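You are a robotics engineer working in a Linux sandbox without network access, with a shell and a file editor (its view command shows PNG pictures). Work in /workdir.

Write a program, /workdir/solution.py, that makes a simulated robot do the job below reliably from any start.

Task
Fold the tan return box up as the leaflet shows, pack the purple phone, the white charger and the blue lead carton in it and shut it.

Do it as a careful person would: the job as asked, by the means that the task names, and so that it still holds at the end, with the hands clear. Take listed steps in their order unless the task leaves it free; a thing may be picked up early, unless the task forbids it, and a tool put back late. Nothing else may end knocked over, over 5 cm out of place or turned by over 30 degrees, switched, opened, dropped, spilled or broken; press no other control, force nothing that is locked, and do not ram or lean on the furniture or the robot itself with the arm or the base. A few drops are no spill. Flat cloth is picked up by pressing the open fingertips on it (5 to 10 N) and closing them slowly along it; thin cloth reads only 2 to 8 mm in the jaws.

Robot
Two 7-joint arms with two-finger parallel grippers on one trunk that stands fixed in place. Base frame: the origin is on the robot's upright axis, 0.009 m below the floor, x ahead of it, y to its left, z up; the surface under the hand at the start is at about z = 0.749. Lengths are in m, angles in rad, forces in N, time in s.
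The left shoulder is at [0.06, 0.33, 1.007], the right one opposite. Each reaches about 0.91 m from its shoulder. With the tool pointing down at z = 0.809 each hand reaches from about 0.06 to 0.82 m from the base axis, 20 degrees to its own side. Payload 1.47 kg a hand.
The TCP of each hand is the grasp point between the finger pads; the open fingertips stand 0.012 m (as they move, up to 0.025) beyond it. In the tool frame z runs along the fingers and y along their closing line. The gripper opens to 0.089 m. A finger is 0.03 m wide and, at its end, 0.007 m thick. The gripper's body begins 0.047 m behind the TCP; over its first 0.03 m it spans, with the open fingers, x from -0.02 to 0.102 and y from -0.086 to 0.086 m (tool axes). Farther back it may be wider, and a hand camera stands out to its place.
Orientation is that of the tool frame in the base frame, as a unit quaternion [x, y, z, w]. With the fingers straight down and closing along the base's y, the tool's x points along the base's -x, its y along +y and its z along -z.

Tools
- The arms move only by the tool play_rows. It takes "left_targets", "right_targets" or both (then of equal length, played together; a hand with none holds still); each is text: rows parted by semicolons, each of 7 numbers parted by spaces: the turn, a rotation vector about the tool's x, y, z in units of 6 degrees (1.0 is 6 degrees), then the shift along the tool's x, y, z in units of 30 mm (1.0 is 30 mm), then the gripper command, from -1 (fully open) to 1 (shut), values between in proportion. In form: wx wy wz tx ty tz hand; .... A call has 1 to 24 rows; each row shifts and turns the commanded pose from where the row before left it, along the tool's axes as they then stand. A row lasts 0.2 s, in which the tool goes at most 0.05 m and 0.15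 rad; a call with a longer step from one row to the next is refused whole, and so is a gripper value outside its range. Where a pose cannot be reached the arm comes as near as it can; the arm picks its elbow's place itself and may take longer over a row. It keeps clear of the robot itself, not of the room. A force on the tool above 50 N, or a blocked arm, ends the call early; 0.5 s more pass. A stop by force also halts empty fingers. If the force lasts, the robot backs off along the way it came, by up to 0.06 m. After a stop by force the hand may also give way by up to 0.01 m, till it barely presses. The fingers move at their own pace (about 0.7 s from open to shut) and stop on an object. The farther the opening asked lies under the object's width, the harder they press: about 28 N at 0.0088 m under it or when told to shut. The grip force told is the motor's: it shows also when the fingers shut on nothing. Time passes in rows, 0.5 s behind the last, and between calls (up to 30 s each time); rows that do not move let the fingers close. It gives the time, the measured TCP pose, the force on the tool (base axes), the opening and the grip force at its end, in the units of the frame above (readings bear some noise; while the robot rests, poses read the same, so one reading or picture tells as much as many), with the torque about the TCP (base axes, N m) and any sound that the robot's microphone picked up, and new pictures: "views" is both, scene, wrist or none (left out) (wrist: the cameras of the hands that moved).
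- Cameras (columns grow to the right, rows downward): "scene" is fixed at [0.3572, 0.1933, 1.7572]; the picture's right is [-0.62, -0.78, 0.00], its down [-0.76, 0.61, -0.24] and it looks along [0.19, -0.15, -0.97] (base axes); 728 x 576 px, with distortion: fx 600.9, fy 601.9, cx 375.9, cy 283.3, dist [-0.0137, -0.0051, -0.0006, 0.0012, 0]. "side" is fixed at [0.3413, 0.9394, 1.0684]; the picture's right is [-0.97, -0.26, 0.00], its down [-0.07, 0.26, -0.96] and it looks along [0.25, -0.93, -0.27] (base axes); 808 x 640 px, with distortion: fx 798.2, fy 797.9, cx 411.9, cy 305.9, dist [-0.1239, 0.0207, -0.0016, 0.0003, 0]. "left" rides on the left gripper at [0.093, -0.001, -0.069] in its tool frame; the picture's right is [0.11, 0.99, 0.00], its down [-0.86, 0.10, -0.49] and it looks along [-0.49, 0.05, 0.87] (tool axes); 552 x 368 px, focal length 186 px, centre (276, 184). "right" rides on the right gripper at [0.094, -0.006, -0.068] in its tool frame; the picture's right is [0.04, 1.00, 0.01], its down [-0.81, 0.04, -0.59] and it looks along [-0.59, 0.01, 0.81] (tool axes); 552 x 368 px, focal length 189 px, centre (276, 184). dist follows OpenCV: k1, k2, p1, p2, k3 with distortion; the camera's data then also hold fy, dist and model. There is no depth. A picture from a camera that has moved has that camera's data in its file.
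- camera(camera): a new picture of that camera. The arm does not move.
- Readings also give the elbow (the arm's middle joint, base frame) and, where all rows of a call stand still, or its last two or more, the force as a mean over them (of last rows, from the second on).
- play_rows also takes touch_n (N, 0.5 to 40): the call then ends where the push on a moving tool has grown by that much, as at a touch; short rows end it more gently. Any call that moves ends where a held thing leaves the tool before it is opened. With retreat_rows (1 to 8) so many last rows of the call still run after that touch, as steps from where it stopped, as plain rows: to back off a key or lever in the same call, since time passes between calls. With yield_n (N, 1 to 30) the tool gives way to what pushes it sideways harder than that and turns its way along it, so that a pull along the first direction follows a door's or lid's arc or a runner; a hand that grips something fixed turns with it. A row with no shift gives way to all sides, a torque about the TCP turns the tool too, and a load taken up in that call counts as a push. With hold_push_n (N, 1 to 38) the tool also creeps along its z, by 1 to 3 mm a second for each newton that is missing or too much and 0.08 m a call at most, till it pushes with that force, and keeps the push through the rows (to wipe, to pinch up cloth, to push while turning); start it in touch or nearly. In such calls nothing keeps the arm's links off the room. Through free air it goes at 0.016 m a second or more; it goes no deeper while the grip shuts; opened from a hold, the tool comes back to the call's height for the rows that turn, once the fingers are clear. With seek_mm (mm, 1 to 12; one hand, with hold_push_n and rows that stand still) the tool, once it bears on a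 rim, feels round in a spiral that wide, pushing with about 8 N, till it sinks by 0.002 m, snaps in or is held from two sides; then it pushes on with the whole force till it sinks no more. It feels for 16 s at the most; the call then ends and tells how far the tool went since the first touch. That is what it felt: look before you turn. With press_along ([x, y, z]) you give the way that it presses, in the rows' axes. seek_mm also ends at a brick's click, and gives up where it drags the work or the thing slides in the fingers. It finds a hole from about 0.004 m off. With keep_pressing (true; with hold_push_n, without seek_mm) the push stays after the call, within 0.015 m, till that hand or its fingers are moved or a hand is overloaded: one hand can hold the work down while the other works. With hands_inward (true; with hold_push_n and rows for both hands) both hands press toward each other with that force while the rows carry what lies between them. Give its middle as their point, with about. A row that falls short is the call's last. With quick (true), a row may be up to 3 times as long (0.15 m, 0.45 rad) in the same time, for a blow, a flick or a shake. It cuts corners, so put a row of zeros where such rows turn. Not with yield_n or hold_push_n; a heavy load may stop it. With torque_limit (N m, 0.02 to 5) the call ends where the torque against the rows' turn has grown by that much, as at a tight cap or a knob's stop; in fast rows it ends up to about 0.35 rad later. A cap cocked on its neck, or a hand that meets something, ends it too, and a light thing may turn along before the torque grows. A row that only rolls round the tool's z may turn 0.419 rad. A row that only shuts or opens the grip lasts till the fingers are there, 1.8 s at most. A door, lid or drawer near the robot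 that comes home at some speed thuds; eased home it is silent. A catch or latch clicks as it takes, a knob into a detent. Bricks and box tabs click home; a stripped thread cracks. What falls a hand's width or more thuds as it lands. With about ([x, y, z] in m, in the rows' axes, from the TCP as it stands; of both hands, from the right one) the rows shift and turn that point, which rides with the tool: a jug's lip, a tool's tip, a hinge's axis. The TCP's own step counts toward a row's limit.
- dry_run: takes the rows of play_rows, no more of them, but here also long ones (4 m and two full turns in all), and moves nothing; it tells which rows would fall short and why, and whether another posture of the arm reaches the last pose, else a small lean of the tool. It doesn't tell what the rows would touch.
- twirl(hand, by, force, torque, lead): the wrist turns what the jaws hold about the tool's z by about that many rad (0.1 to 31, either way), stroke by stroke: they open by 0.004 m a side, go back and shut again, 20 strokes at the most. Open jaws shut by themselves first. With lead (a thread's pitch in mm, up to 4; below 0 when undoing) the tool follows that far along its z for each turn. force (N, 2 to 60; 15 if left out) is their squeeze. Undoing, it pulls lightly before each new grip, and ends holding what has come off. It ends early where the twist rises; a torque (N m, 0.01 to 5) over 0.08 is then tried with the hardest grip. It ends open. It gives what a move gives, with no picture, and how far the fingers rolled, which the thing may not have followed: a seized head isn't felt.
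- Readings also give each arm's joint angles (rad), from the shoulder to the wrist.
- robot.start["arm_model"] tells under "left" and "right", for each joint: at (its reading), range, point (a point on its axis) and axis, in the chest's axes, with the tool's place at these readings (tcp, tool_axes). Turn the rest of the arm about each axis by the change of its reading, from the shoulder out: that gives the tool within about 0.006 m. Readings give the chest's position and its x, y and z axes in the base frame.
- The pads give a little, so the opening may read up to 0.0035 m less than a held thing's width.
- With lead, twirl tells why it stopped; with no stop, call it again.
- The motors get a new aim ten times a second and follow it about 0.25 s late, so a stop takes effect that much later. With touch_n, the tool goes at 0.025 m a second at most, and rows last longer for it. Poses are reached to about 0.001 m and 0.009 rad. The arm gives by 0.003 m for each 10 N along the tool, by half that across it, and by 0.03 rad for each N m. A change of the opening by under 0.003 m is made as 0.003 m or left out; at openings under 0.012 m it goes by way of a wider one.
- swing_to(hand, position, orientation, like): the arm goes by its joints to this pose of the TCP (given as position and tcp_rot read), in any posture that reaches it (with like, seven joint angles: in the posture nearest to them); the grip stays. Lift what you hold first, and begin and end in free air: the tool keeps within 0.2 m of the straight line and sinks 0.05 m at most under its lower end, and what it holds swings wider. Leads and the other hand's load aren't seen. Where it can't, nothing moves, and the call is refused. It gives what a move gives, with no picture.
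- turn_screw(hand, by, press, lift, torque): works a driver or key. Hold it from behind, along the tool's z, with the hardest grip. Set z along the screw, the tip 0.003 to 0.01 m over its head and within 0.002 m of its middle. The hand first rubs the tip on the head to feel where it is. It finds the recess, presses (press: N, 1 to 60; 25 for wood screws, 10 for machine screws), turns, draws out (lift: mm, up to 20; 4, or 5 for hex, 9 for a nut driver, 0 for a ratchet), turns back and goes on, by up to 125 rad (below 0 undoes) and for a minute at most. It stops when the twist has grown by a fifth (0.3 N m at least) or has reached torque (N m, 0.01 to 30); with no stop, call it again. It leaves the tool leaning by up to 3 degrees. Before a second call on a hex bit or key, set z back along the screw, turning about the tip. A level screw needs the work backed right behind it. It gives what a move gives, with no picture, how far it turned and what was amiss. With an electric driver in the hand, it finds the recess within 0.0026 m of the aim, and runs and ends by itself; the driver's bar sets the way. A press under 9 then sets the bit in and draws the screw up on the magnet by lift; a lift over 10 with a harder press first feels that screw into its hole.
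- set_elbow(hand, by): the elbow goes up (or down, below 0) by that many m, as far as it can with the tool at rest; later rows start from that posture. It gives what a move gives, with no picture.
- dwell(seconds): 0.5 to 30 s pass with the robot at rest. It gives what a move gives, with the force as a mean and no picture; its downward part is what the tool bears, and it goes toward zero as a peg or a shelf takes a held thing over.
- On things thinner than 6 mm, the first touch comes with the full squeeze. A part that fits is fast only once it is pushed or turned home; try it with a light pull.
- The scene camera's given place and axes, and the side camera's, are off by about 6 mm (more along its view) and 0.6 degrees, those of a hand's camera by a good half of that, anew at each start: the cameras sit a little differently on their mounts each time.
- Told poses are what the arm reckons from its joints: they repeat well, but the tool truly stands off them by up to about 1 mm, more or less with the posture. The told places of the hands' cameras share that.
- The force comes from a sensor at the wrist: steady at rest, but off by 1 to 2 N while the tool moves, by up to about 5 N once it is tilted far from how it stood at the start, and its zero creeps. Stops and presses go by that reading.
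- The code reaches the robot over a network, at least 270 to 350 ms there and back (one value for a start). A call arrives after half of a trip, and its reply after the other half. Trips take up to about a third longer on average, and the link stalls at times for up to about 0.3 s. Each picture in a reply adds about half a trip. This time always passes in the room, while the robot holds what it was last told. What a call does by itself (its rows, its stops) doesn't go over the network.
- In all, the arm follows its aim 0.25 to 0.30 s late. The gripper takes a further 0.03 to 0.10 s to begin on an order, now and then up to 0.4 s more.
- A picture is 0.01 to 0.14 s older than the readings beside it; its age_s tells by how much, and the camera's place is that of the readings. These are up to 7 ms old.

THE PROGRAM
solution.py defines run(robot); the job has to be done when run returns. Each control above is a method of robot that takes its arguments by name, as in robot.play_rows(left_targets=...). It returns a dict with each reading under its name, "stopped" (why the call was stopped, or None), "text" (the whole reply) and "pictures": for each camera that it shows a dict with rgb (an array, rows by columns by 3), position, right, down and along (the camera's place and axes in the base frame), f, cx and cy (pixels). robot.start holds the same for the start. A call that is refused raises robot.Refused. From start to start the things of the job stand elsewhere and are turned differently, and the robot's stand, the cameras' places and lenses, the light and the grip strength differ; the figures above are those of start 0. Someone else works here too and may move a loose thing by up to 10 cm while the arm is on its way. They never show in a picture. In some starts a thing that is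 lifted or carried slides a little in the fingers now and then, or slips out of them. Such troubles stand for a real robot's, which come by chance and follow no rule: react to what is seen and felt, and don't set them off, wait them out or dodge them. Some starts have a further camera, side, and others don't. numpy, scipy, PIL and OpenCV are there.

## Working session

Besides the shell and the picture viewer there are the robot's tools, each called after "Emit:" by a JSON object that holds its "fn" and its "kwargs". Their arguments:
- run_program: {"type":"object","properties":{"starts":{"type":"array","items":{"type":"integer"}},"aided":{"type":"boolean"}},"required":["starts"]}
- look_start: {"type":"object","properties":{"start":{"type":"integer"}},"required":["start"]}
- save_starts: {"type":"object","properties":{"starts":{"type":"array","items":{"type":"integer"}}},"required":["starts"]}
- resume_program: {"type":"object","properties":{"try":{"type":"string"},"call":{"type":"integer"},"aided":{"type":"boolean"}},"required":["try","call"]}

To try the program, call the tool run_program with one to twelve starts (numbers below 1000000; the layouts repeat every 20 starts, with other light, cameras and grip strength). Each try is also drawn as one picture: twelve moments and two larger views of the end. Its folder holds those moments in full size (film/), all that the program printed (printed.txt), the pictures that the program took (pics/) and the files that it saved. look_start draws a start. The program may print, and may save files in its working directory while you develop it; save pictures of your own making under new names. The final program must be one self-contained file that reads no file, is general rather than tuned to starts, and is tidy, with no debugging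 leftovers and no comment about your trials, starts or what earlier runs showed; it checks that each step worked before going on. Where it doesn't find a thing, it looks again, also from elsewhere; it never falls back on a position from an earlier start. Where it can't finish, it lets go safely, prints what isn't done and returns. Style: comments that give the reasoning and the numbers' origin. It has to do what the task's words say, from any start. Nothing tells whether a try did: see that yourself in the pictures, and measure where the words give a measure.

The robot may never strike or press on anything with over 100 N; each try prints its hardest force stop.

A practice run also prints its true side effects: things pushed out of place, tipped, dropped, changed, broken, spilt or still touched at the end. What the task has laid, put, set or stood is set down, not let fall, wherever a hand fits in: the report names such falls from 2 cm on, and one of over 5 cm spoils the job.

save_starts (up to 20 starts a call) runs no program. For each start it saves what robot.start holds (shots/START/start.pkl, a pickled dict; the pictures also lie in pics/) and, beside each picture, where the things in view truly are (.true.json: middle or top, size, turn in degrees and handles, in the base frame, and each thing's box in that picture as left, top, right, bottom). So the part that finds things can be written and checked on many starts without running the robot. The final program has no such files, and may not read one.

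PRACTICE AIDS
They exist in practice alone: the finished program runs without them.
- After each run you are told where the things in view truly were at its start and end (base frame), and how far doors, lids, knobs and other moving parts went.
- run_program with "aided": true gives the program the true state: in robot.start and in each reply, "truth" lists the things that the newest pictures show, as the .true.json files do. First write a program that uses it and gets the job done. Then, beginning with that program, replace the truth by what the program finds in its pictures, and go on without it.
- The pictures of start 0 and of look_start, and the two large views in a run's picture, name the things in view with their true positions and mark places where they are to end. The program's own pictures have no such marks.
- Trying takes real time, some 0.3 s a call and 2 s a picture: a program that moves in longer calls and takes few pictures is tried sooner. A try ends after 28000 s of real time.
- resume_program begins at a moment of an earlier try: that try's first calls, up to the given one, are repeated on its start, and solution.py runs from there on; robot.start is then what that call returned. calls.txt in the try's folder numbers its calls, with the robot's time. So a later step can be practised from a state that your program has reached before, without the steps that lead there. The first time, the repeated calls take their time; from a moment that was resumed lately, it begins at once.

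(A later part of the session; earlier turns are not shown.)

```bash
cd /workdir && cat src/6_pack.py
```

```text
# ---------------------------------------------------------------- packing and shutting

# Heights of a carried thing's underside.  It goes low, so that a slip is a short fall,
# and higher only across the 41 mm walls, in case it has slid in the fingers.
CARRY_HEIGHT, CROSSING_HEIGHT = 46, 60

# Where and how the fingertips take a thing, its width between them and their gap before they
# close; the hand's axes once it lies along the box, and the fingertips' place from its underside.
Grasp = namedtuple('Grasp', 'thing point axes width gap packing shift')


def spot_for(thing):
    """The phone lies along the front wall, the charger and the carton side by side along the back
    wall, with room for the fingers.  What stands on edge is set down before its spot."""
    length, width, _ = thing.scale * vec(*SIZES[thing.name])
    spot = {'phone': vec(0, width / 2 - 52, 0), 'charger': vec(46, 52 - width / 2, 0),
            'carton': vec(length / 2 - 74, 61 - width / 2, 0)}[thing.name]
    return spot - (thing.up != 2) * (thing.height + thing.width) / 2 * Y


class Packer(Folder):
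    """Packs the folded box, shuts it, and sees the whole job through."""

    def __init__(self, robot):
        super().__init__(robot)
        self.last_seen, self.picks = {}, dict.fromkeys(SIZES, 0)
        self.bumps = []
        self.carried = None

    def grounds(self):
        floor = rectangle(188, 146)
        return [self.board, self.arms.frame.to_base(np.r_[floor, floor + 40 * Z])]

    def fixtures(self):
        """The table, the board and the box."""
        frame = self.arms.frame
        return [Prism(rectangle(3000, 3000)[:, :2], 50, np.eye(3), frame.origin - 50 * Z),
                Prism(self.board[:, :2], BOARD_HEIGHT, np.eye(3), frame.origin * Z),
                *box_prisms(frame, self.angles).values()]

    def grounded(self, thing):
        """Pictures tell heights only to some mm, so what nearly lies flat on the ground is put there."""
        drop = min(prism.depth(thing.middle + 9 * Z, -Z) for prism in self.fixtures()) - 9 - thing.height / 2
        if abs(drop) > 6 or thing.axes[2, 2] < cos(5):
            return thing
        return Thing(thing.name, thing.up, thing.middle - drop * Z, turn(azimuth(thing.axes[:, 0]) * Z), thing.scale)

    def find(self, name):
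        """Look for a thing where it was last, over the board, on the way to the box and
        in the box.  Gives the thing and the others that are seen with it."""
        frame = self.arms.frame
        self.board[:, 2] = frame.origin[2] + BOARD_HEIGHT
        spots = list(np.linspace(self.board.mean(0), frame.origin, 3))
        if name in self.last_seen:
            spots.insert(0, self.last_seen[name])
        centred = False
        while spots:
            spot, views = spots.pop(0), []
            for camera in (80, -10, -100):
                self.hover(RIGHT, *frame.from_base(spot)[:2], camera, OPEN, 125)
                views.append(self.view(RIGHT))
            x, y, _ = self.edge.from_base(spot)
            points = self.edge.to_base(plane(np.arange(max(x - 200, 0), x + 200, 4), np.arange(y - 220, y + 220, 4)))
            points[..., 2] = frame.origin[2] + 18
            things = {key: thing for key in SIZES if (thing := find_thing(views, key, self.grounds(), points))}
            self.last_seen.update({key: thing.middle for key, thing in things.items()})
            if name in things:
                if centred or norm((things[name].middle - spot)[:2]) < 65:
                    return self.grounded(things.pop(name)), things.values()
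                centred = True
                spots.insert(0, things[name].middle)
        raise Trouble(f"the {name} wasn't found")

    def plan_grasp(self, thing, others):
        """Of the grasps that the hand can reach and that fit between the things round
        about, the one that is squarest, most central and deepest."""
        arms, frame = self.arms, self.arms.frame
        obstacles = self.fixtures() + [other.prism() for other in others] + self.bumps
        self.bumps = []
        lying, spot = frame.axes.T @ thing.axes, spot_for(thing)
        top = frame.from_base(thing.middle) + thing.height / 2 * lying[:, 2]
        wanted = np.clip(thing.height - 5, 12, 15)
        # Far off, the wrist has to lean.  A pitch keeps the pads flat on the thing, so it costs less than a roll.
        options = vec(*itertools.product((0, 90), (0, 180), range(-16, 17, 4), (0, 4, 8, 14, 22, 32), (1, -1),
                                         (0, .15, -.15, .3, -.3), (0, 12)))
        costs, best = abs(options) @ (.4, 0, 2.5, 1, 0, 80, 1), (np.inf, None)
        for k in np.argsort(costs):
            if costs[k] > best[0]:
                break
            quarter, flip, roll, pitch, pitch_sign, off_centre, tighter = options[k]
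            length, width = thing.size[:2][::-1 if quarter else 1]
            square, pitched, gap = lying @ tool(quarter + flip), turn(pitch_sign * pitch * Y), width + 20 - tighter
            axes = square @ turn(roll * X) @ pitched
            camera, lean = arms.split(RIGHT, axes)
            if gap > 86 or abs(camera - 5) > 130 or norm(lean) > 40:
                continue
            entry = top + off_centre * length * square[:, 0]
            eyes = frame.to_base(entry + (underside(width, gap) - 80 * Z) @ axes.T)
            free = min(prism.depth(eyes, frame.axes @ axes[:, 2]).min() for prism in obstacles) - 80
            slant = width / 2 * sin(abs(roll))
            depth = min(wanted + slant, free + 1)
            cost = costs[k] + .02 * abs(camera) + 4 * (wanted + slant - depth)
            if depth - slant > 4 and cost < best[0]:
                packing = tool(-quarter) @ pitched
                shift = thing.height * Z + off_centre * length * heading(-quarter) + depth * packing[:, 2]
                way = Way(entry + depth * axes[:, 2], axes, width)
                if arms.slack(RIGHT, [way, Way(spot + shift + CROSSING_HEIGHT * Z, packing, width)]) > 6:
                    best = cost, Grasp(thing, way.point, axes, width, gap, packing, shift)
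        if not best[1]:
            raise Trouble(f"the fingers can't get at the {thing.name}")
        return best[1]

    def holds(self, width):
        return abs(self.arms.gap(RIGHT) - width) < max(4, .15 * width) and self.arms.grip_force(RIGHT) > 3

    def pick(self, grasp):
        arms, thing = self.arms, grasp.thing

        def astride(back, step=30, gap=grasp.gap):
            return Way(grasp.point - back * grasp.axes[:, 2], grasp.axes, grasp.width, step=step, squeeze=grasp.width - gap)

        arms.move(RIGHT, astride(75, gap=OPEN))
        arms.settle(RIGHT)
        view = self.view(RIGHT)
        extents = patch_extents(view, thing_mask(view, thing.name, self.grounds()), thing)
        if extents is None or np.median(abs(thing.misfit(view, extents))) > 5:
            raise Trouble(f"the {thing.name} isn't where it was")
        arms.move(RIGHT, *[astride(60)] * 3)
        if arms.move(RIGHT, astride(0, 5), touch_n=5) and norm(arms.tip(RIGHT) - grasp.point) > 7:
            tips = [arms.frame.to_base(arms.tip(RIGHT, side * (grasp.gap + PAD) / 2 * Y)) for side in (1, -1)]
            self.bumps = [Prism(rectangle(24, 24)[:, :2], 50, np.eye(3), tip - 50 * Z) for tip in tips]
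            raise Trouble(f'a finger met something beside the {thing.name}')
        # The carton is soft and gets about 10 N; the others get the full grip.
        arms.set_grip(RIGHT, grasp.width - 2 if thing.name == 'carton' else max(grasp.width - 11, 0))
        for _ in range(2):
            if arms.grip_force(RIGHT) < 6:
                arms.set_grip(RIGHT, arms.opening[RIGHT] - 3.1)
        if not self.holds(grasp.width):
            raise Trouble(f'the fingers missed the {thing.name}')
        short = (grasp.point - arms.tip(RIGHT)) @ grasp.axes[:, 2]
        self.carried = grasp._replace(width=arms.gap(RIGHT), shift=grasp.shift - short * grasp.packing[:, 2])
        lift = max(CARRY_HEIGHT - arms.frame.from_base(thing.corners())[:, 2].min(), 10)
        arms.move(RIGHT, arms.here(RIGHT, lift * (Z - grasp.axes[:, 2] * (1, 1, 0)), step=15), carrying=True)

    def carrying(self, point, step):
        """The waypoint that has the middle of the carried thing's underside at a point."""
        grasp = self.carried
        return Way(point + grasp.shift, grasp.packing, grasp.width, step=step,
                   squeeze=grasp.width - self.arms.opening[RIGHT])

    def check_hold(self):
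        if not self.holds(self.carried.width):
            raise Trouble(f'the {self.carried.thing.name} slipped out')

    def lower(self, spot):
        """Carry the thing over a spot, lower it till it bears, and give the height of its underside."""
        arms = self.arms
        arms.move(RIGHT, self.carrying(spot + CROSSING_HEIGHT * Z, 30), self.carrying(spot + CARRY_HEIGHT * Z, 15),
                  carrying=True)
        self.look()
        self.check_hold()
        arms.move(RIGHT, *[self.carrying(spot + z * Z, step) for z, step in ((CARRY_HEIGHT, 5), (8, 5), (-4, 2))],
                  touch_n=3.5, carrying=True)
        self.check_hold()
        return arms.tip(RIGHT)[2] - self.carried.shift[2]

    def lay_over(self, thing, spot):
        """Lay a thing that stands on edge flat: the front finger tips it, and its upper
        edge rides down on the pad of the other."""
        foot = spot + (0, thing.width / 2, CARD)

        def pad(angle, depth, play):
            gap = thing.width + play
            return Way(foot + thing.height * vec(0, cos(angle), sin(angle)) - depth * Z,
                       tool(0, min(90 - angle, 6), 90), gap, (0, -gap / 2, 0), 5)

        self.arms.move(RIGHT, *[pad(*stage) for stage in ((90, 14, 8), (80, 13, 10), (68, 12, 12), (55, 11, 14),
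                                                          (42, 10, 16), (30, 8, 18), (20, 7, 20), (12, 5, 22))])
        self.arms.move(RIGHT, self.arms.here(RIGHT, 9 * Y, step=3))

    def put(self):
        arms, grasp = self.arms, self.carried
        spot = spot_for(grasp.thing)
        start = (arms.tip(RIGHT) - grasp.shift) * (1, 1, 0)
        if norm(start) > 200:
            arms.move(RIGHT, self.carrying(start * 190 / norm(start) + CARRY_HEIGHT * Z, 30), carrying=True)
        arms.move(RIGHT, arms.here(RIGHT, (CROSSING_HEIGHT + grasp.shift[2] - arms.tip(RIGHT)[2]) * Z), carrying=True)
        self.check_hold()
        if self.lower(spot) > 20 and self.lower(spot := spot * .8) > 20:
            raise Trouble(f"the {grasp.thing.name} doesn't go down into the box")
        self.carried, self.last_seen[grasp.thing.name] = None, arms.frame.origin
        arms.set_grip(RIGHT, grasp.width + 7)
        if grasp.thing.up != 2:
            self.lay_over(grasp.thing, spot)
        arms.move(RIGHT, arms.here(RIGHT, 50 * Z, step=15))

    def lies_well(self, thing):
        """Flat, under the lid's height, and clear of where the wings and the flap go in.
        A thing that isn't at its own spot is moved there, unless that has failed twice."""
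        corners = self.arms.frame.from_base(thing.corners())
        at_spot = (abs(corners - spot_for(thing)) - thing.size / 2)[:, :2].max() < 18
        front = -70 if thing.height < 11 else -63       # the flap ends 10 over the bottom
        return (((corners > (-89, front, -9)) & (corners < (89, 75, 38))).all()
                and (at_spot or self.picks[thing.name] > 2))

    def pack(self, name):
        self.let_go()
        self.arms.move(LEFT, Way((0, 330, 200), tool(0), OPEN))
        for _ in range(4):
            if not self.carried:
                thing, others = self.find(name)
                if norm(thing.middle - self.arms.frame.origin) < 170:
                    self.look()
                if self.lies_well(thing):
                    return
                self.picks[name] += 1
                self.pick(self.plan_grasp(thing, others))
            self.put()
        raise Trouble(f"the {name} doesn't lie well in the box")

    def shut(self):
        """The left hand brings the lid over and backs the box; the right hand tucks the flap in."""
        arms, gap = self.arms, 80

        def push_lid(wall, slope, out, lean, up_finger=0, off=(0, 0, 0), step=15):
            return Way(lid_point(wall, slope, out) + off, tool(0, lean, 90), gap, (0, gap / 2 + PAD, -up_finger), step)

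        def straddle(slope, back=0, force=0, gap=gap, step=5):
            """One fingertip on the lid, the other halfway up behind the back wall."""
            behind = vec(0, 75.5 + back, 20)
            point = min((lid_point(90, slope, out) for out in np.arange(40, 100, .2)),
                        key=lambda p: abs(norm(p - behind) - gap))
            return Way(point, tool(0, np.degrees(np.arcsin((point[2] - 20) / gap)), 90), gap, (0, gap / 2, 0), step,
                       -force * Z)

        def poke(v, z, force=0, lean=3, step=5):
            return Way((0, v, z), tool(-90, lean, -90), 0, (-HALF_FINGER, 0, 0), step, force * Y)

        self.hold(RIGHT, -71, lean=30, z=41, camera=-90, force=18)
        arms.move(LEFT, Way((0, 330, 190), tool(0), gap), push_lid(25, 25, 138, 20, 7, (0, 20, 110), 40),
                  push_lid(25, 25, 138, 35, 7, (0, 20, 0), 30), push_lid(25, 25, 138, 35, 7))
        arms.move(LEFT, push_lid(40, 40, 138, 35, 7), push_lid(55, 55, 138, 35, 7), push_lid(70, 74, 125, 35),
                  push_lid(88, 98, 115, 35))
        arms.move(LEFT, push_lid(90, 115, 100, 30), push_lid(90, 130, 88, 25), push_lid(90, 142, 81, 22))
        self.holding = None
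        arms.move(RIGHT, *[arms.here(RIGHT, up * Z, step=6, relaxed=True) for up in (0, 10)],
                  poke(-110, 58, lean=30, step=30))
        arms.move(LEFT, push_lid(90, 152, 76, 28), straddle(162, back=3))
        # The free box creeps forward under the lid's push; set it back against the finger behind it.
        arms.move(RIGHT, poke(-95, 30, lean=25, step=20), poke(-72.5, 30, 3, 25))
        arms.frame = arms.frame.moved(v=3)
        arms.move(RIGHT, poke(-100, 32, lean=25, step=20), poke(-100, 60, step=20), poke(-85, 60), poke(-76.4, 50.6, 4))
        arms.move(RIGHT, poke(-67.5, 45.8, 4), poke(-62, 44.4, 4))
        for slope, v in ((168, -62.5), (172, -64), (175, -65)):
            arms.move_both({LEFT: [straddle(slope, force=8, step=2)], RIGHT: [poke(v, 43, 3)]})
        arms.move(RIGHT, poke(-75, 44), poke(-100, 50, step=15), poke(-100, 70, step=20), poke(-45, 70, step=30))
        arms.move(RIGHT, poke(-45, 50), poke(-45, 41, step=2), poke(-45, 39, step=2))
        arms.move(LEFT, straddle(170, back=8, gap=88))
        arms.move(LEFT, arms.here(LEFT, (0, 20, 80)), self.aside(LEFT))
        arms.wait(5)
        arms.move(RIGHT, poke(-45, 80))
        arms.wait(5)
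        # Left to itself, the lid has to stay level with the front wall's top, which is 41 high.
        touched = arms.move(RIGHT, poke(-45, 36, step=3), touch_n=2.5)
        height = arms.tip(RIGHT, -HALF_FINGER * X)[2]
        arms.move(RIGHT, poke(-45, 60), poke(-130, 120, step=30))
        self.angles.update({'back wall': 88, 'lid': 92, 'flap': 90})
        self.look()
        if not touched or height > 46 or self.angles['back wall'] + self.angles['lid'] < 165:
            raise Trouble("the lid doesn't stay shut")

    # ------------------------------------------------------------ the whole job

    def withdraw(self):
        """Let go of the card and lift both hands clear; a carried thing stays in the hand."""
        arms, self.holding = self.arms, None
        if self.carried and not self.holds(self.carried.width):
            self.last_seen[self.carried.thing.name], self.carried = arms.pose(RIGHT)[0], None
        hands = [LEFT] if self.carried else HANDS
        arms.move_both({hand: [arms.here(hand, opening=arms.gap(hand) + 10 * (1 < arms.gap(hand) < 75),
                                         step=6, relaxed=True)] * 3 for hand in hands})
        arms.move_both({hand: [arms.here(hand, max(130 - arms.tip(hand)[2], 0) * (Z - .15 * X), step=20)]
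                        for hand in hands})
        if self.carried:
            above = (arms.tip(RIGHT) - self.carried.shift) * (1, 1, 0)
            arms.move(RIGHT, *[self.carrying(point + CROSSING_HEIGHT * Z, 20) for point in (above, -130 * Y)],
                      carrying=True)
        if self.place:
            arms.move_both({hand: [self.aside(hand)] for hand in hands})

    def recover(self):
        """Get the hands clear, find the box again, and bring it back if it has left its place."""
        arms = self.arms
        self.withdraw()
        if self.place:
            self.relocate()
            if norm(arms.frame.to_base(rectangle(188, 400)) - self.place.to_base(rectangle(188, 400))).max() > 40:
                if self.angles.get('back wall', 0) < 5:
                    self.slide()

    def attempt(self, words, step):
        for attempt in range(5):
            try:
                if attempt:
                    self.recover()
                step()
                return True
            except Trouble as trouble:
                print(f'Trying to {words}: {trouble}.')
        return False

    def work(self):
        steps = {'find the box': self.survey, 'slide the box within reach': self.slide,
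                 'measure the table and the cameras': self.calibrate,
                 **{f'fold the {side} side up': partial(self.fold_side, side) for side in SIDES},
                 **{f'fold the {end} ears in': partial(self.fold_ears, end) for end in ('back', 'front')},
                 'right the sides': self.right_sides, 'fold and lock the front': self.fold_front,
                 'bring the box nearer': self.bring_nearer,
                 **{f"fold the lid's {side} wing": partial(self.fold_wing, side) for side in SIDES},
                 "fold the lid's flap": self.fold_flap, 'raise the back wall': self.raise_back,
                 **{f'pack the {name}': partial(self.pack, name) for name in SIZES}, 'shut the box': self.shut}
        for index, (words, step) in enumerate(steps.items()):
            if not self.attempt(words, step):
                self.withdraw()
                print('Not done:', '; '.join(list(steps)[index:]) + '.')
                return
        print('The box is folded, packed and shut.')


def run(robot):
    Packer(robot).work()
```

```bash
cd /workdir && cat src/2_vision.py src/3_things.py
```

```text
# ---------------------------------------------------------------- seeing the box

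def ramp(x, zero, one):
    return np.clip((x - zero) / (one - zero), 0, 1)


def colour_cast(rgb):
    """The camera's tint: table, walls and robot are grey and fill most of a picture."""
    pixels = cv2.blur(rgb, (5, 5))[::3, ::3].reshape(-1, 3).astype(float)
    pixels = pixels[(pixels.min(1) > 45) & (pixels.max(1) < 248)]
    tints = np.log(pixels[:, [0, 2]] / pixels[:, [1]])
    tints = tints[tints[:, 0] - tints[:, 1] < np.percentile(tints[:, 0] - tints[:, 1], 20) + .2]
    mode = tints[np.argmin(norm(tints - np.median(tints, 0)))]
    for radius in (.15, .1, .06, .06):
        mode = tints[norm(tints - mode) < radius].mean(0)
    return np.exp([mode[0], 0, mode[1]]).astype(np.float32)


class View:
    """A picture with its camera's geometry and the tint taken out."""

    def __init__(self, picture, cast, mount=np.zeros(6), blockers=()):
        self.rgb, self.blockers = picture['rgb'].astype(np.float32) / cast, list(blockers)
        self.focus = vec(picture['f'], picture.get('fy', picture['f']))
        self.centre = vec(picture['cx'], picture['cy'])
        self.dist = vec(*picture.get('dist', np.zeros(5)))
        self.told_eye = 1000 * vec(*picture['position'])
        self.told_axes = np.array([picture[k] for k in ('right', 'down', 'along')], float).T
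        self.remount(mount)
        red, green, blue = cv2.split(cv2.GaussianBlur(self.rgb, (0, 0), .7) + 4)
        self.grey = (red + green + blue) / 3
        self.warm, self.yellow = np.log(red / green), np.log(green / blue)
        # Against grey, the card's (warm, yellow) is about (0.15, 0.24), the board's
        # (0.7, 0.08); the floor is brown too, but far darker.
        along, across = .53 * self.warm + .85 * self.yellow, .85 * self.warm - .53 * self.yellow
        self.white = np.percentile(self.grey, 80)
        self.lit = ramp(self.grey / self.white, .22, .32)
        self.tan = ramp(along, .06, .24) * ramp(abs(across) - .15 * along, .14, .06) * self.lit
        self.red = ramp(self.warm, .3, .5) * ramp(abs(self.yellow - .08), .4, .25) * ramp(across, .15, .3)

    def remount(self, mount):
        """Correct the told camera by a shift and a turn in its own axes."""
        self.eye = self.told_eye + self.told_axes @ mount[:3]
        self.axes = self.told_axes @ turn(mount[3:])

    def distort(self, x, y):
        k1, k2, p1, p2, k3 = self.dist
        r = np.minimum(x * x + y * y, 2)
        gain = 1 + r * (k1 + r * (k2 + r * k3))
        return np.stack([x * gain + 2 * p1 * x * y + p2 * (r + 2 * x * x),
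                         y * gain + 2 * p2 * x * y + p1 * (r + 2 * y * y)], -1)

    def project(self, points):
        local = (points - self.eye) @ self.axes
        depth = np.maximum(local[..., 2], 1)
        return self.centre + self.focus * self.distort(local[..., 0] / depth, local[..., 1] / depth)

    def rays(self, pixels):
        wanted = (pixels - self.centre) / self.focus
        flat = wanted.copy()
        for _ in range(4):
            flat += wanted - self.distort(flat[..., 0], flat[..., 1])
        rays = np.concatenate([flat, np.ones_like(flat[..., :1])], -1) @ self.axes.T
        return rays / norm(rays)[..., None]

    def shows(self, pixels, margin=0):
        return ((pixels >= margin) & (pixels <= vec(*self.grey.shape[::-1]) - 1 - margin)).all(-1)

    def rim(self, contour):
        """A contour's pixels and its outward normals in the picture."""
        pixels = self.project(contour[:, 0])
        normals = (self.project(contour[:, 0] + contour[:, 1]) - pixels)[:, ::-1] * (1, -1)
        side = np.sign(((self.project(contour[:, 0] + contour[:, 2]) - pixels) * normals).sum(1))
        return pixels, normals * (side / np.maximum(norm(normals), 1e-9))[:, None]


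def sample(image, pixels):
    """The image at a 2-D array of pixel places; 0 outside."""
    pixels = np.clip(pixels, -9, 9999).astype(np.float32)
    return cv2.remap(image.astype(np.float32), pixels[..., 0], pixels[..., 1], cv2.INTER_LINEAR)


def across(image, pixels, normals, steps):
    """Profiles of the image along the normals."""
    return sample(image, pixels[:, None] + steps[..., None] * normals[:, None])


def plane(us, vs, z=0.):
    return np.stack(np.broadcast_arrays(us[:, None], vs[None, :], z), -1).astype(float)


def sharpen(view, pixels, normals):
    """Move edge points to the middle of the colour step that lies within 2 pixels."""
    steps = np.arange(-2.25, 2.3, .5)
    for _ in range(2):
        weight = (np.diff(across(view.rgb, pixels, normals, steps), axis=1) ** 2).sum(2) + 1e-6
        pixels = pixels + normals * (weight @ (steps[1:] - .25) / weight.sum(1))[:, None]
    return pixels


def covered(view, prisms, rays):
    return np.any([np.isfinite(prism.depth(view.eye, rays)) for prism in prisms], 0)


class Match:
    """Points of the box's outline, paired with the card's edge as sought `reach` mm round them."""

    def __init__(self, view, frame, angles, reach):
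        prisms = box_prisms(frame, angles)
        contours = [prism.contour(view.eye, 4) for prism in prisms.values()]
        contour, panel = np.concatenate(contours), np.repeat(range(len(PANELS)), [len(c) for c in contours])
        pixels, normals = view.rim(contour)
        probes = view.rays(pixels[:, None] + vec(1, 4)[:, None] * normals[:, None])
        # Where the black fingers or the other hand cover the card, no edge is expected.
        expected = (view.shows(pixels, 6) & ~covered(view, [*prisms.values(), *view.blockers], probes).any(1)
                    & (across(view.lit, pixels, normals, vec(-3)[None])[:, 0] > .5))
        span = np.clip(reach * view.focus[0] / abs((contour[:, :1] - view.eye) @ view.axes[:, 2]), 2.5, 30)
        steps = np.arange(-33., 34)
        drop = cv2.filter2D(across(view.tan, pixels, normals, steps), -1, vec(1, 1, 1, 0, -1, -1, -1)[None] / 3)
        drop *= (abs(steps) <= span) * (1 - .25 * abs(steps) / span)
        edge = sharpen(view, pixels + steps[drop.argmax(1), None] * normals, normals)
        found = expected & (drop.max(1) > .4) & view.shows(edge, 5)
        self.view, self.expected, self.panel = view, expected.sum(), panel[found]
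        self.edge, self.normals = edge[found], normals[found]
        axes, shifts = self.placings(place_panels(frame, angles))
        self.flat = np.einsum('nij,ni->nj', axes, contour[found, 0] - shifts)

    def placings(self, placed):
        return [np.array(part)[self.panel] for part in zip(*placed.values())]

    def misfit(self, placed):
        """In pixels, with the panels placed so."""
        axes, shifts = self.placings(placed)
        points = np.einsum('nij,nj->ni', axes, self.flat) + shifts
        return ((self.view.project(points) - self.edge) * self.normals).sum(1)


def fit_box(views, frame, angles, loose=(), reach=12, free_z=False):
    """Fit the box's place and its bent creases to its outline; None where the outline
    doesn't bear them out.  Creases not in `loose` are known to about a degree."""
    stiffness = np.r_[[.02] * 4, [.12 if name in loose else .7 for name in angles]]
    state = np.zeros(len(stiffness))

    def box(state):
        return frame.moved(*state[:4] * (1, 1, free_z, 1)), dict(zip(angles, state[4:] + list(angles.values())))

    def errors(state, matches):
        placed = place_panels(*box(state))
        return np.concatenate([match.misfit(placed) for match in matches] + [stiffness * state])

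    for span in (reach, reach / 2, 3, 3):
        matches = [Match(view, *box(state), span) for view in views]
        state = least_squares(errors, state, loss='cauchy', f_scale=max(.7, span / 4), max_nfev=12, args=(matches,)).x
    rest = errors(state, matches)
    good = abs(rest) < (3 if free_z else 1.5)
    # Edges that all run one way would agree with a box that has slid along them.
    slopes = np.array([errors(state + step, matches) - rest for step in np.eye(len(state))[[0, 1, 3]]])[:, good]
    doubt = np.sqrt(np.diag(np.linalg.inv(slopes @ slopes.T + 1e-6 * np.eye(3))))
    if good.sum() < max(30, .45 * sum(match.expected for match in matches)) or doubt.max() > .8:
        return None
    return box(state)


def likeliest(views, frame, choices):
    """Of several sets of angles, the one whose shape covers most card and least else.
    Where the views can't tell them apart, the first wins."""
    scores = 6 * np.eye(len(choices))[0]
    for view in views:
        pixels = plane(*[np.arange(0, count, 3) for count in view.grey.shape[::-1]])[..., :2]
        rays, covers = view.rays(pixels), {}
        evidence = sample(view.tan - view.lit / 2, pixels) * ~covered(view, view.blockers, rays)
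        for k, angles in enumerate(choices):
            prisms = {prism.low.tobytes(): prism for prism in box_prisms(frame, angles).values()}
            covers.update({key: covered(view, [prisms[key]], rays) for key in prisms.keys() - covers.keys()})
            scores[k] += evidence[np.any([covers[key] for key in prisms], 0)].sum()
    return choices[scores.argmax()]


def search_box(views, frame, angles, reach):
    """Seek the box within `reach` of the frame, turned any way, by its tan shape."""
    cell, half = 5, 340
    steps = np.arange(-half, half + 1, cell)
    wide = np.arange(-half - reach, half + reach + 1, cell)
    prisms, pairs = box_prisms(frame, angles).values(), []
    for view in views:
        shape = covered(view, prisms, frame.to_base(plane(steps, steps)) - view.eye).astype(np.float32)
        pixels = view.project(frame.to_base(plane(wide, wide)))
        pairs.append((sample(view.tan - .3 * view.lit, pixels), 2 * shape - cv2.dilate(shape, np.ones((13, 13)))))
    best = -np.inf, frame
    for yaw in range(-180, 180, 3):
        spin = cv2.getRotationMatrix2D((half / cell, half / cell), yaw, 1)
        score = sum(cv2.matchTemplate(seen, cv2.warpAffine(shape, spin, shape.shape), cv2.TM_CCORR)
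                    for seen, shape in pairs)
        if score.max() > best[0]:
            u, v = cell * vec(*np.unravel_index(score.argmax(), score.shape)) - reach
            best = score.max(), frame.moved(u, v, 0, yaw)
    return best[1]


def calibrate(views, frame):
    """Find how both hand cameras truly sit, from views of the flat blank.

    The told mounts are off by about 4 mm and 0.35 degrees, more than the folds
    allow.  The blank's size and the table's felt height fix a camera's height
    and tilt, views from far apart its turn, and views with the hand turned
    round its shift.
    """
    spread = np.tile(vec(4, 4, 4, .35, .35, .35), 2)
    state = np.zeros(15)

    def apply(state):
        for hand, mount in zip(HANDS, state[3:].reshape(2, 6)):
            for view in views[hand]:
                view.remount(mount)
        return frame.moved(*state[:2], 0, state[2])

    def errors(state, matches):
        placed = place_panels(apply(state), {})
        return np.concatenate([match.misfit(placed) for match in matches] + [state[3:] / spread])

    for span in (14, 7, 3, 3):
        matches = [Match(view, apply(state), {}, span) for view in views[LEFT] + views[RIGHT]]
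        state = least_squares(errors, state, loss='soft_l1', f_scale=span / 8, args=(matches,)).x
    if (abs(errors(state, matches)) < 1.2).sum() < .5 * sum(match.expected for match in matches):
        raise Trouble("the hand cameras' views of the blank don't agree")
    return dict(zip(HANDS, state[3:].reshape(2, 6))), apply(state)


def find_table_edge(views, box):
    """A frame on the table's near edge, x into the table: the line before the
    box along which the dark floor meets the light top."""
    xs, ys = np.arange(-400., 0, 3), np.arange(-250., 300, 10)
    best = 0, None
    for yaw in np.arange(-30, 30.1, .5):
        frame = Frame(*box.origin, yaw)
        rises = []
        for view in views:
            pixels = view.project(frame.to_base(plane(xs, ys)))
            light, shown = np.log(sample(view.grey, pixels) + 1), view.shows(pixels, 1)
            rises.append(np.clip(light[4:] - light[:-4], 0, 1) * (shown[4:] & shown[:-4]))
        score = (np.max(rises, 0) + .2 * np.mean(rises, 0)).mean(1)
        if score.max() > best[0]:
            best = score.max(), frame.moved(xs[score.argmax() + 2])
    return best[1] if best[0] > .35 else None


def find_board(views, box):
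    """The corners of the red board: the largest red patch near the box's front."""
    steps = np.arange(-500., 500, 4)
    points = box.to_base((0, -250, 0)) + plane(steps, steps, BOARD_HEIGHT)
    red = np.max([sample(view.red, view.project(points)) for view in views], 0) > .5
    red = cv2.morphologyEx(red.astype(np.uint8), cv2.MORPH_OPEN, np.ones((3, 3)))
    count, labels, stats, _ = cv2.connectedComponentsWithStats(cv2.dilate(red, np.ones((7, 7))))
    if count < 2:
        return None
    patch = points[(labels == 1 + stats[1:, 4].argmax()) & (red > 0)]
    outline = cv2.minAreaRect(patch[:, :2].astype(np.float32))
    # The board measures about 170 by 240; much less is only a part of it.
    if min(outline[1]) < 130 or max(outline[1]) < 195:
        return None
    return np.c_[cv2.boxPoints(outline), np.full(4, patch[0, 2])]


# ---------------------------------------------------------------- seeing the three things

# Usual length, width and thickness; each thing may be some percent larger or smaller as a whole.
SIZES = {'phone': (124, 58, 8.5), 'charger': (44, 36.5, 22), 'carton': (82, 46.5, 18)}
EDGE_RADII = {'phone': 4, 'charger': 4, 'carton': 1}
COMPASS = np.array([heading(angle)[:2] for angle in range(0, 360, 10)]).T


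class Thing:
    """A block whose measure number `up` is the one nearest to upright.  Its axes
    run along its length, width and height as it lies."""

    def __init__(self, name, up, middle, axes, scale=1.):
        self.name, self.up, self.middle, self.axes, self.scale = name, up, middle, axes, scale
        self.size = self.length, self.width, self.height = scale * np.r_[np.delete(SIZES[name], up), SIZES[name][up]]

    def corners(self, inset=0):
        return self.middle + vec(*itertools.product((-1, 1), repeat=3)) * (self.size / 2 - inset) @ self.axes.T

    def prism(self):
        return Prism(rectangle(self.length, self.width)[:, :2], self.height, self.axes,
                     self.middle - self.height / 2 * self.axes[:, 2])

    def misfit(self, view, extents):
        """How far its image reaches beyond a patch's extents in the directions of the compass."""
        radius = EDGE_RADII[self.name]
        corners = self.corners(radius)
        rounding = radius * view.focus[0] / np.maximum((corners - view.eye) @ view.axes[:, 2], 1)
        excess = view.project(corners) @ COMPASS + rounding[:, None] - extents
        whole, top = excess.max(0), excess[1::2].max(0) - .5
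        # The charger's shaded sides may be lost against the table.
        return np.where(abs(top) + .7 < abs(whole), top, whole) if self.name == 'charger' else whole


def filled(view, pixels):
    mask = np.zeros(view.grey.shape, np.uint8)
    return cv2.fillConvexPoly(mask, cv2.convexHull(np.clip(pixels, -9999, 9999).round().astype(np.int32)), 1)


def morph(mask, operation, size):
    return cv2.morphologyEx(mask.astype(np.uint8), operation, cv2.getStructuringElement(cv2.MORPH_ELLIPSE, (size, size)))


def thing_mask(view, name, grounds):
    """The pixels that may be the thing; `grounds` holds the corners of the board and of the box."""
    board, box = [morph(filled(view, view.project(ground)), cv2.MORPH_ERODE, 7) for ground in grounds]
    if name == 'phone':
        # Its back is purple and its screen black, save for glare, which shows as grey in the tan box.
        purple = (view.yellow < -.33) & (view.warm > .08) & (view.rgb[..., 2] > .14 * view.white)
        screen = ((view.grey < .15 * view.white) & (view.red < .5)) | (box & (view.yellow < .08))
        mask = purple | morph(screen, cv2.MORPH_OPEN, 7)
    elif name == 'carton':
        mask = (view.warm + view.yellow < -.25) & (view.warm < -.03) & (view.rgb[..., 2] > .14 * view.white)
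    else:
        # White shows by its colour only before the board and the box.
        # On the plain table, which is as white, it shows by its rims, which are lighter than its shadow.
        white = (abs(view.warm - .03) < .1) & (abs(view.yellow) < .09) & (view.lit > 0)
        inner = morph(white, cv2.MORPH_ERODE, 5).astype(np.float32)
        around = cv2.GaussianBlur(view.grey * inner, (0, 0), 3) / (cv2.GaussianBlur(inner, (0, 0), 3) + 1e-6)
        rims = morph(inner * cv2.GaussianBlur(view.grey, (0, 0), .5) > 1.035 * around, cv2.MORPH_CLOSE, 3)
        _, labels, stats, _ = cv2.connectedComponentsWithStats(rims)
        rims &= stats[labels, 4] > 20
        mask = morph((board | box) & white, cv2.MORPH_OPEN, 5) | rims
        mask = morph(morph(mask, cv2.MORPH_CLOSE, 21), cv2.MORPH_OPEN, 7)
    return cv2.medianBlur(mask.astype(np.uint8), 3)


def patch_extents(view, mask, thing):
    """The extents of the largest patch round the line of sight to a thing, or None."""
    pixels = np.c_[columns, rows]
    labels = cv2.connectedComponents(cv2.dilate(mask, None))[1][rows, columns]
    near = norm(np.cross(view.rays(pixels), thing.middle - view.eye)) < thing.size.max() / 2
    if near.sum() < 30:
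        return None
    return (pixels[labels == np.bincount(labels[near]).argmax()] @ COMPASS).max(0) + 1.3


def fit_thing(views, masks, name, spot):
    """The block near a spot that best explains the patches, or None where none does.

    Glare and things in front take bites out of a patch, so extents that
    disagree count for little.  A level block is preferred to a tilted one.
    """
    guesses = [Thing(name, up, spot, turn(yaw * Z)) for yaw in (0, 45, 90, 135) for up in range(3)
               if SIZES[name][up] < 60]
    seen = [(view, patch_extents(view, mask, guesses[0])) for view, mask in zip(views, masks)]
    seen = [pair for pair in seen if pair[1] is not None]
    if len(seen) < 2:
        return None

    def changed(guess, change):
        return Thing(name, guess.up, spot + change[:3], turn(change[3:6]) @ guess.axes, 1 + change[6] / 100)

    def errors(change, guess, tilt_weight):
        thing = changed(guess, change)
        return np.concatenate([thing.misfit(*pair) for pair in seen]
                              + [tilt_weight * thing.axes[:2, 2], change[6:] / 4])

    fits = []
    for guess in guesses:
        rough = least_squares(errors, np.zeros(7), loss='soft_l1', max_nfev=15, args=(guess, 20))
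        fits.append((least_squares(errors, rough.x, loss='cauchy', max_nfev=15, args=(guess, 60)), guess))
    fit, guess = min(fits, key=lambda pair: pair[0].cost)
    thing = changed(guess, fit.x)
    return thing if np.mean(abs(fit.fun) < 2) > .6 and abs(thing.scale - 1) < .17 else None


def find_thing(views, name, grounds, points):
    """Seek a thing at those of the points where the views agree on its colour."""
    masks = [thing_mask(view, name, grounds) for view in views]
    votes = sum(np.sqrt(cv2.blur(sample(mask, view.project(points)), (9, 9)).clip(0)) for view, mask in zip(views, masks))
    for _ in range(4):
        spot = points[np.unravel_index(votes.argmax(), votes.shape)]
        thing = fit_thing(views, masks, name, spot)
        if thing and abs(thing.corners()[:, 2].min() - spot[2]) < 28:
            return thing
        votes[norm(points - spot) < 50] = 0
    return None
```

```bash
cd /workdir && ./t 72.6 255 266 -a | cut -c1-400; echo; ./t 72.39 150 170 -a | cut -c1-500; cat t; cat src/9_dev.py; cat src/e1.py
```

```text
[255] hover l:0.6,330.7,199.6 F0.1,-0.2,-0.2 g88.8/0 R:170.4,-258.8,126.1 F0.0,-0.1,-0.1 g88.8/0 |  | box 0.7,-1.2 -0
[257] hover l:0.7,330.7,199.6 F0.1,-0.1,-0.6 g88.8/0 R:247.6,-177.9,126.8 F0.1,-0.5,-0.5 g88.8/0 |  | box 0.7,-1.2 -0
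[259] hover l:0.7,330.6,199.6 F0.0,-0.4,-0.5 g88.8/0 R:245.9,-176.9,125.6 F0.1,0.3,-0.1 g88.8/0 |  | box 0.7,-1.2 -0
[261] hover l:0.6,330.7,199.6 F0.0,-0.1,-0.7 g88.8/0 R:246.6,-176.4,125.8 F0.1,-0.3,-0.3 g88.8/0 |  | box 0.7,-1.2 -0
   found phone [ 235.6 -185.3   37.2] yaw -53 tilt 21 [128.4   8.8  60. ] err[-8.4 -4.2 -0.5] [9, 61, 130]
   grasp [ 241.7 -183.    50.8] cam -52 [-17.4   7.7] w 8.8 gap 28.8 [ 2.1  0.  44.9] 0.2s
[263] pick l:0.6,330.7,199.6 F0.2,0.1,-0.3 g88.8/0 R:249.6,-161.3,132.6 F0.2,0.1,-0.3 g88.8/0 |  | box 0.7,-1.2 -0 right hand out of reach, approached as far as the arm can: row 6 (row 6: the arm is stretched; 
!!!!! TROUBLE right hand out of reach, approached as far as the arm can: row 6 (row 6: the arm is stretched; short by 0.004 m and 0.07 rad)
[264] withdraw L:1.6,331.5,199.5 F0.1,-0.1,-0.5 g88.8/0 R:249.2,-161.4,132.1 F0.3,0.1,-0.1 g88.8/0 |  | box 0.7,-1.2 -0
[265] withdraw L:1.5,331.5,199.5 F-0.1,-0.3,-0.5 g88.8/0 R:249.2,-161.4,132.1 F0.2,0.1,-0.1 g88.8/0 |  | box 0.7,-1.2 -0
[266] withdraw L:-19.1,270.1,170.1 F0.2,0.1,-0.3 g30.0/0 R:-20.1,-191.1,168.9 F0.2,0.1,0.0 g29.7/0 |  | box 0.7,-1.2 -0
   look err [-0.5  0.1] -0.14 BW=44(42.1) LID=0(0.5)

[150] hover l:1.0,46.4,3.7 F-2.1,0.3,35.6 g0.0/23 R:-0.4,-134.2,100.0 F-0.3,0.0,-0.1 g43.9/0 |  | box 0.4,0.5 0
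   look err [ 0.1 -0.5] 0.13 FW=0(0.0) WT=0(-0.0) IW=0(0.0)
[153] raise_front l:0.7,47.4,3.7 F-1.4,1.3,35.4 g0.0/23 R:0.6,-115.3,33.1 F-1.2,-13.4,8.2 g46.8/8 | IW=22 WT=29 | box -0.1,1.7 0
[154] raise_front l:0.9,47.9,4.0 F-1.9,1.9,35.9 g0.0/23 R:0.2,-138.4,16.1 F0.0,0.2,0.0 g43.9/0 | IW=8 WT=12 | box -0.1,1.7 0
[155] raise_front l:1.0,47.9,4.0 F-1.5,1.6,35.4 g0.0/22 R:-0.7,-77.8,66.6 F-0.8,-2.4,-0.2 g44.4/1 | FW=51 IW=15 WT=22 | box 0.9,1.7 0
[156] raise_front l:1.0,47.9,4.0 F-1.6,1.5,35.9 g0.0/23 R:-1.7,-21.3,57.4 F0.4,-1.0,5.6 g44.4/1 | FW=91 IW=21 LFE=90 RFE=94 WT=44 | box 0.9,1.7 0
[157] wait l:1.0,47.9,4.0 F-1.3,1.6,35.4 g0.0/22 r:-1.8,-21.2,57.1 F0.4,-0.7,5.2 g44.4/0 |  | box 0.9,1.7 0
[158] raise_front l:1.1,47.9,4.0 F-1.0,1.5,35.2 g0.0/22 R:-0.4,-94.9,89.3 F-0.2,0.0,0.0 g43.9/0 | FW=50 IW=9 LFE=88 RFE=86 WT=23 | box 0.9,1.7 0
   look err [ 0.  -0.3] -0.33 FW=50(49.7) WT=31(22.6) IW=0(9.4)
[161] roll_front l:0.4,46.4,4.0 F-1.1,1.6,35.4 g0.0/22 R:-1.0,-42.2,45.4 F0.3,-2.6,4.3 g0.0/17 | FW=91 IW=20 LFE=100 RFE=99 WT=65 | box 0.2,0.3 0
[162] roll_front l:0.3,45.9,4.0 F-1.3,1.0,35.4 g0.0/23 R:-2.3,-48.3,15.9 F4.9,12.7,5.5 g0.0/18 | FW=88 IW=59 LFE=89 LS=90 RFE=89 RS=90 WT=98 | box -0.8,-0.7 0
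[163] wait l:-0.0,45.2,3.7 F-1.0,0.3,35.1 g0.0/22 r:-2.5,-48.8,15.9 F2.7,10.8,6.5 g0.0/18 |  | box -0.8,-0.7 -1
[164] roll_front l:0.0,45.1,3.7 F-1.1,0.4,35.3 g0.0/22 R:0.6,-62.8,72.6 F-0.1,0.1,0.0 g0.0/17 | FW=52 IW=31 LFE=88 LS=88 RFE=87 WT=55 | box -0.8,-0.7 -1 right hand out of reach, approached as far as the arm can
!!!!! TROUBLE right hand out of reach, approached as far as the arm can: row 10 (row 10: joint 4 at its end (1 is at the shoulder); short by 0.009 m and 0.0 rad)
[165] withdraw L:0.5,45.4,5.2 F-2.0,-0.3,5.2 g0.0/23 R:0.6,-62.5,72.2 F0.0,0.2,0.0 g0.0/18 |  | box 0.2,-0.7 -1
[166] withdraw L:-18.4,45.8,127.1 F0.4,-0.0,-0.4 g0.0/23 R:-8.0,-62.0,131.4 F-0.2,-0.1,0.2 g0.0/17 |  | box 0.2,-0.7 -1
[167] withdraw L:-17.9,83.0,134.7 F0.4,-0.0,-0.6 g30.0/0 R:-7.8,-72.3,134.4 F-0.1,0.2,-0.1 g30.0/0 |  | box 0.2,-0.7 -1 right hand out of reach, approached as far as the arm can: row 1 (row 1: joint 4 at its en
[168] withdraw L:-17.9,83.3,135.3 F0.3,-0.2,-0.6 g40.0/0 R:-7.8,-72.3,135.2 F-0.3,0.2,0.0 g40.0/0 |  | box 0.2,-0.7 -1
[169] withdraw L:-17.9,83.3,135.2 F0.3,-0.0,-0.6 g40.0/0 R:-7.8,-72.3,135.3 F-0.2,0.2,0.0 g40.0/0 |  | box 0.2,-0.7 -1
[170] withdraw L:-19.1,120.2,141.5 F0.7,-0.3,-0.4 g30.0/0 R:-7.2,-75.2,135.3 F-0.1,0.2,0.1 g30.0/0 |  | box 0.2,-0.7 -1 right hand out of reach, approached as far as the arm can: row 1 (row 1: joint 4 at its en
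#!/usr/bin/env python3
"t run from to : trace lines (compact), only moving hand unless -a"
import sys,glob,re
a=sys.argv; d=sorted(glob.glob('/workdir/runs/*/'))[-1] if a[1]=='-' else glob.glob('/workdir/runs/%03d_start%s/'%(int(a[1].split('.')[0]),(a[1].split('.')+['*'])[1]))[0]; n=0; on=False
for l in open(d+'trace.txt'):
    m=re.match(r'\[(\d+)\]',l); n=int(m[1]) if m else n
    if a[2].isdigit(): on=int(a[2])<=n<=int(a[3])
    elif l.startswith('====='): on=bool(re.search(a[2],l))
    if on:
        l=re.sub(r'<\S+','',l.rstrip()); l=re.sub(r' \d+s ',' ',l,count=1)
        if '-a' not in a and 'wait' not in l: l=re.sub(r' [lr]:\S+ \S+ \S+','',l)
        print(l[:210])
# ======================================================== dev
import pickle, sys, time, io
np.set_printoptions(precision=1,suppress=True,linewidth=200)
class Spy:
    def __init__(s,robot):
        s.r=robot; s.Refused=robot.Refused; s.T={}; s.k=0; s.n=BASE; s.pics=[]; s.f=open('trace.txt','w'); s.start=dict(robot.start); s.take(robot.start); s.job=None
    def take(s,o):
        s.k+=1
        for t in o.get('truth',[]) or []: s.T[t['name'].replace('tan return box ','').replace('tan return ','').replace('lid wing','wing').replace('lid flap','flap')]=dict(t,k=s.k)
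    def where(s):
        f=sys._getframe(); o=[]
        while f:
            if f.f_code.co_name not in('where','call','play','move','move_both','run','w','line','<lambda>','set_grip','view','<listcomp>','attempt','logged','work') and f.f_code.co_filename==Spy.where.__code__.co_filename: o.append(f.f_code.co_name)
            f=f.f_back
        return '<'.join(o[:3])
    def __getattr__(s,name):
        def w(**kw):
            o=getattr(s.r,name)(**kw); s.n+=1; s.take(o); j=s.job
            if j is None: return o
            if name=='camera':
                c=kw['camera']; p=dict(o['pictures'][c]); p['rgb']=cv2.imencode('.png',p['rgb'])[1]; a=j.arms
                pickle.dump(dict(n=s.n,cam=c,pic=p,T=dict(s.T),k=s.k,where=s.where(),frame=(*a.frame.origin,a.frame.yaw),angles=dict(j.angles),doubts=j.doubts,mounts=j.mounts,cast=j.casts[c],poses={h:(*a.pose(h),a.gap(h)) for h in HANDS},board=j.board),open('views.pkl','ab'))
            else: j.arms.reading=o; s.line(name,o,kw)
            return o
        return w
    def line(s,name,o,kw):
        a=s.job.arms; ab=lambda n:''.join(w[0] for w in n.split()).upper() if n!='lid' else 'LID'; f=lambda v:','.join('%.1f'%x for x in v)
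        extra=[l for l in o['text'].split('\n') if not re.match(r'(time_s|left_|right_|chest|(left|right) joints allow|stops so far)',l)]
        b=s.T.get('box')
        print(f'[{s.n}] {o["time_s"]:.0f}s {s.where()}',*[f'{h[0].upper() if h+"_targets" in kw else h[0]}:{f(a.tip(h))} F{f(a.force(h))} g{a.gap(h):.1f}/{a.grip_force(h):.0f}' for h in HANDS],'|',
          ' '.join(f'{ab(n)}={t["now"]:.0f}' for n,t in sorted(s.T.items()) if 'now' in t and t['k']==s.k and abs(t['now']-s.__dict__.setdefault('last',{}).get(n,0))>1.5),'| box '+f(a.frame.from_base(vec(*b['centre'])*1000)[:2])+' %.0f'%(b['yaw']-a.frame.yaw) if b and b['k']==s.k else '',*[e[:150] for e in extra],file=s.f,flush=True)
        for n,t in s.T.items():
            if 'now' in t and t['k']==s.k and abs(t['now']-s.last.get(n,0))>1.5: s.last[n]=t['now']
        pickle.dump((s.n,{k:v for k,v in o.items() if k not in('pictures','text')}),open('log.pkl','ab'))
def true_frame(T,z,k=None):
    b=T['box']; P=[(0,0)]; Q=[b['centre'][:2]]
    for n,q in (('back wall',(0,74.1)),('front wall',(0,-74.1)),('left side',(-94,0)),('right side',(94,0)),('lid',(0,112.1)),('flap',(0,249.9))):
        if n in T and T[n]['k']>=b['k']-1 and abs(T[n]['pivot'][2]-b['centre'][2])<.002: P.append(q); Q.append(T[n]['pivot'][:2])
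    P=np.array(P)@[1,1j]; Q=np.array(Q)@[1000,1000j]; y=b['yaw']
    if len(P)>1: y+=np.clip(wrap(np.degrees(np.angle(((Q-Q.mean())*np.conj(P-P.mean())).sum()))-y),-.5,.5)
    c=Q.mean()-P.mean()*np.exp(1j*np.radians(y)); return Frame(c.real,c.imag,z,y)
class Pk(pickle.Pickler):
    def persistent_id(s,o): return o.__name__ if o is Frame or o is Thing or o is Way or o is Grasp or o is Prism else None
class Un(pickle.Unpickler):
    def persistent_load(s,n): return globals()[n]
def pack_state(j):
    b=io.BytesIO(); Pk(b).dump(({k:v for k,v in j.__dict__.items() if k not in('robot','arms')},{k:v for k,v in j.arms.__dict__.items() if k not in('robot','reading')})); return b.getvalue()
def dev_job(robot,cls):
    spy=Spy(robot)
    if STATE:
        d,a=Un(io.BytesIO(STATE)).load(); spy.start=dict(spy.dwell(seconds=.5),pictures={},arm_model=None); j=cls(spy)
        j.__dict__.update(d); j.arms.__dict__.update(a)
    else: j=cls(spy)
    if STATE and j.edge is None: j.edge=j.place.moved(-110)
    spy.job=j; return spy,j
def mark(spy,j,name):
    pickle.dump((name,spy.n,pack_state(j)),open('states.pkl','ab')); print('=====',name,file=spy.f)
AB=lambda n:''.join(w[0] for w in n.split()).upper() if n!='lid' else 'LID'
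class Watched(Packer):
    def look(s,*a,**k):
        try: super().look(*a,**k)
        finally:
            T=s.robot.T; f=s.arms.frame; t=true_frame(T,f.origin[2]) if 'box' in T else f
            print('   look',*(['err',t.from_base(f.origin)[:2],'%.2f'%(f.yaw-t.yaw)] if 'box' in T else [f.origin,'%.1f'%f.yaw]),*['%s=%.0f(%s)'%(AB(n),s.angles.get(n,0),T.get(n,{}).get('now','')) for c in s.doubts for n in c[0]],file=s.robot.f,flush=True)
    def find(s,name):
        t,o=super().find(name); T=[x for n,x in s.robot.T.items() if name in n]
        print('   found',name,s.arms.frame.from_base(t.middle),'yaw %.0f tilt %.0f'%(azimuth(t.axes[:,0])-s.arms.frame.yaw,np.degrees(np.arccos(min(1,t.axes[2,2])))),t.size,*[f"err{t.middle-1000*vec(*x['centre'])} {sorted(round(1000*q) for q in x['size'])}" for x in T],file=s.robot.f,flush=True); return t,o
    def plan_grasp(s,*a):
        t0=time.process_time(); g=super().plan_grasp(*a); c,l=s.arms.split(RIGHT,g.axes)
        print('   grasp',g.point,'cam %.0f'%c,l[:2],'w %.1f gap %.1f'%(g.width,g.gap),g.shift,'%.1fs'%(time.process_time()-t0),file=s.robot.f,flush=True); return g
    def attempt(s,words,step):
        global FROM
        if FROM and FROM not in words: return True
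        FROM=None; mark(s.robot,s,words)
        if UPTO and UPTO in words: raise SystemExit
        def logged():
            try: step()
            except Trouble as t:
                print('!!!!! TROUBLE',t,file=s.robot.f,flush=True); print('  at call',s.robot.n); raise
        return super().attempt(words,logged)
UPTO=None
def run(robot):
    spy,j=dev_job(robot,Watched)
    try: j.work()
    except SystemExit: pass
    print('time',j.arms.reading['time_s'],'calls',spy.n)
_att=Packer.attempt
def att(self,words,step):
    for k in range(4):
        try:
            if k: self.recover()
            step(); return True
        except Trouble as t: print(f'Trying to {words}: {t}.')
    return False
Packer.attempt=att
```

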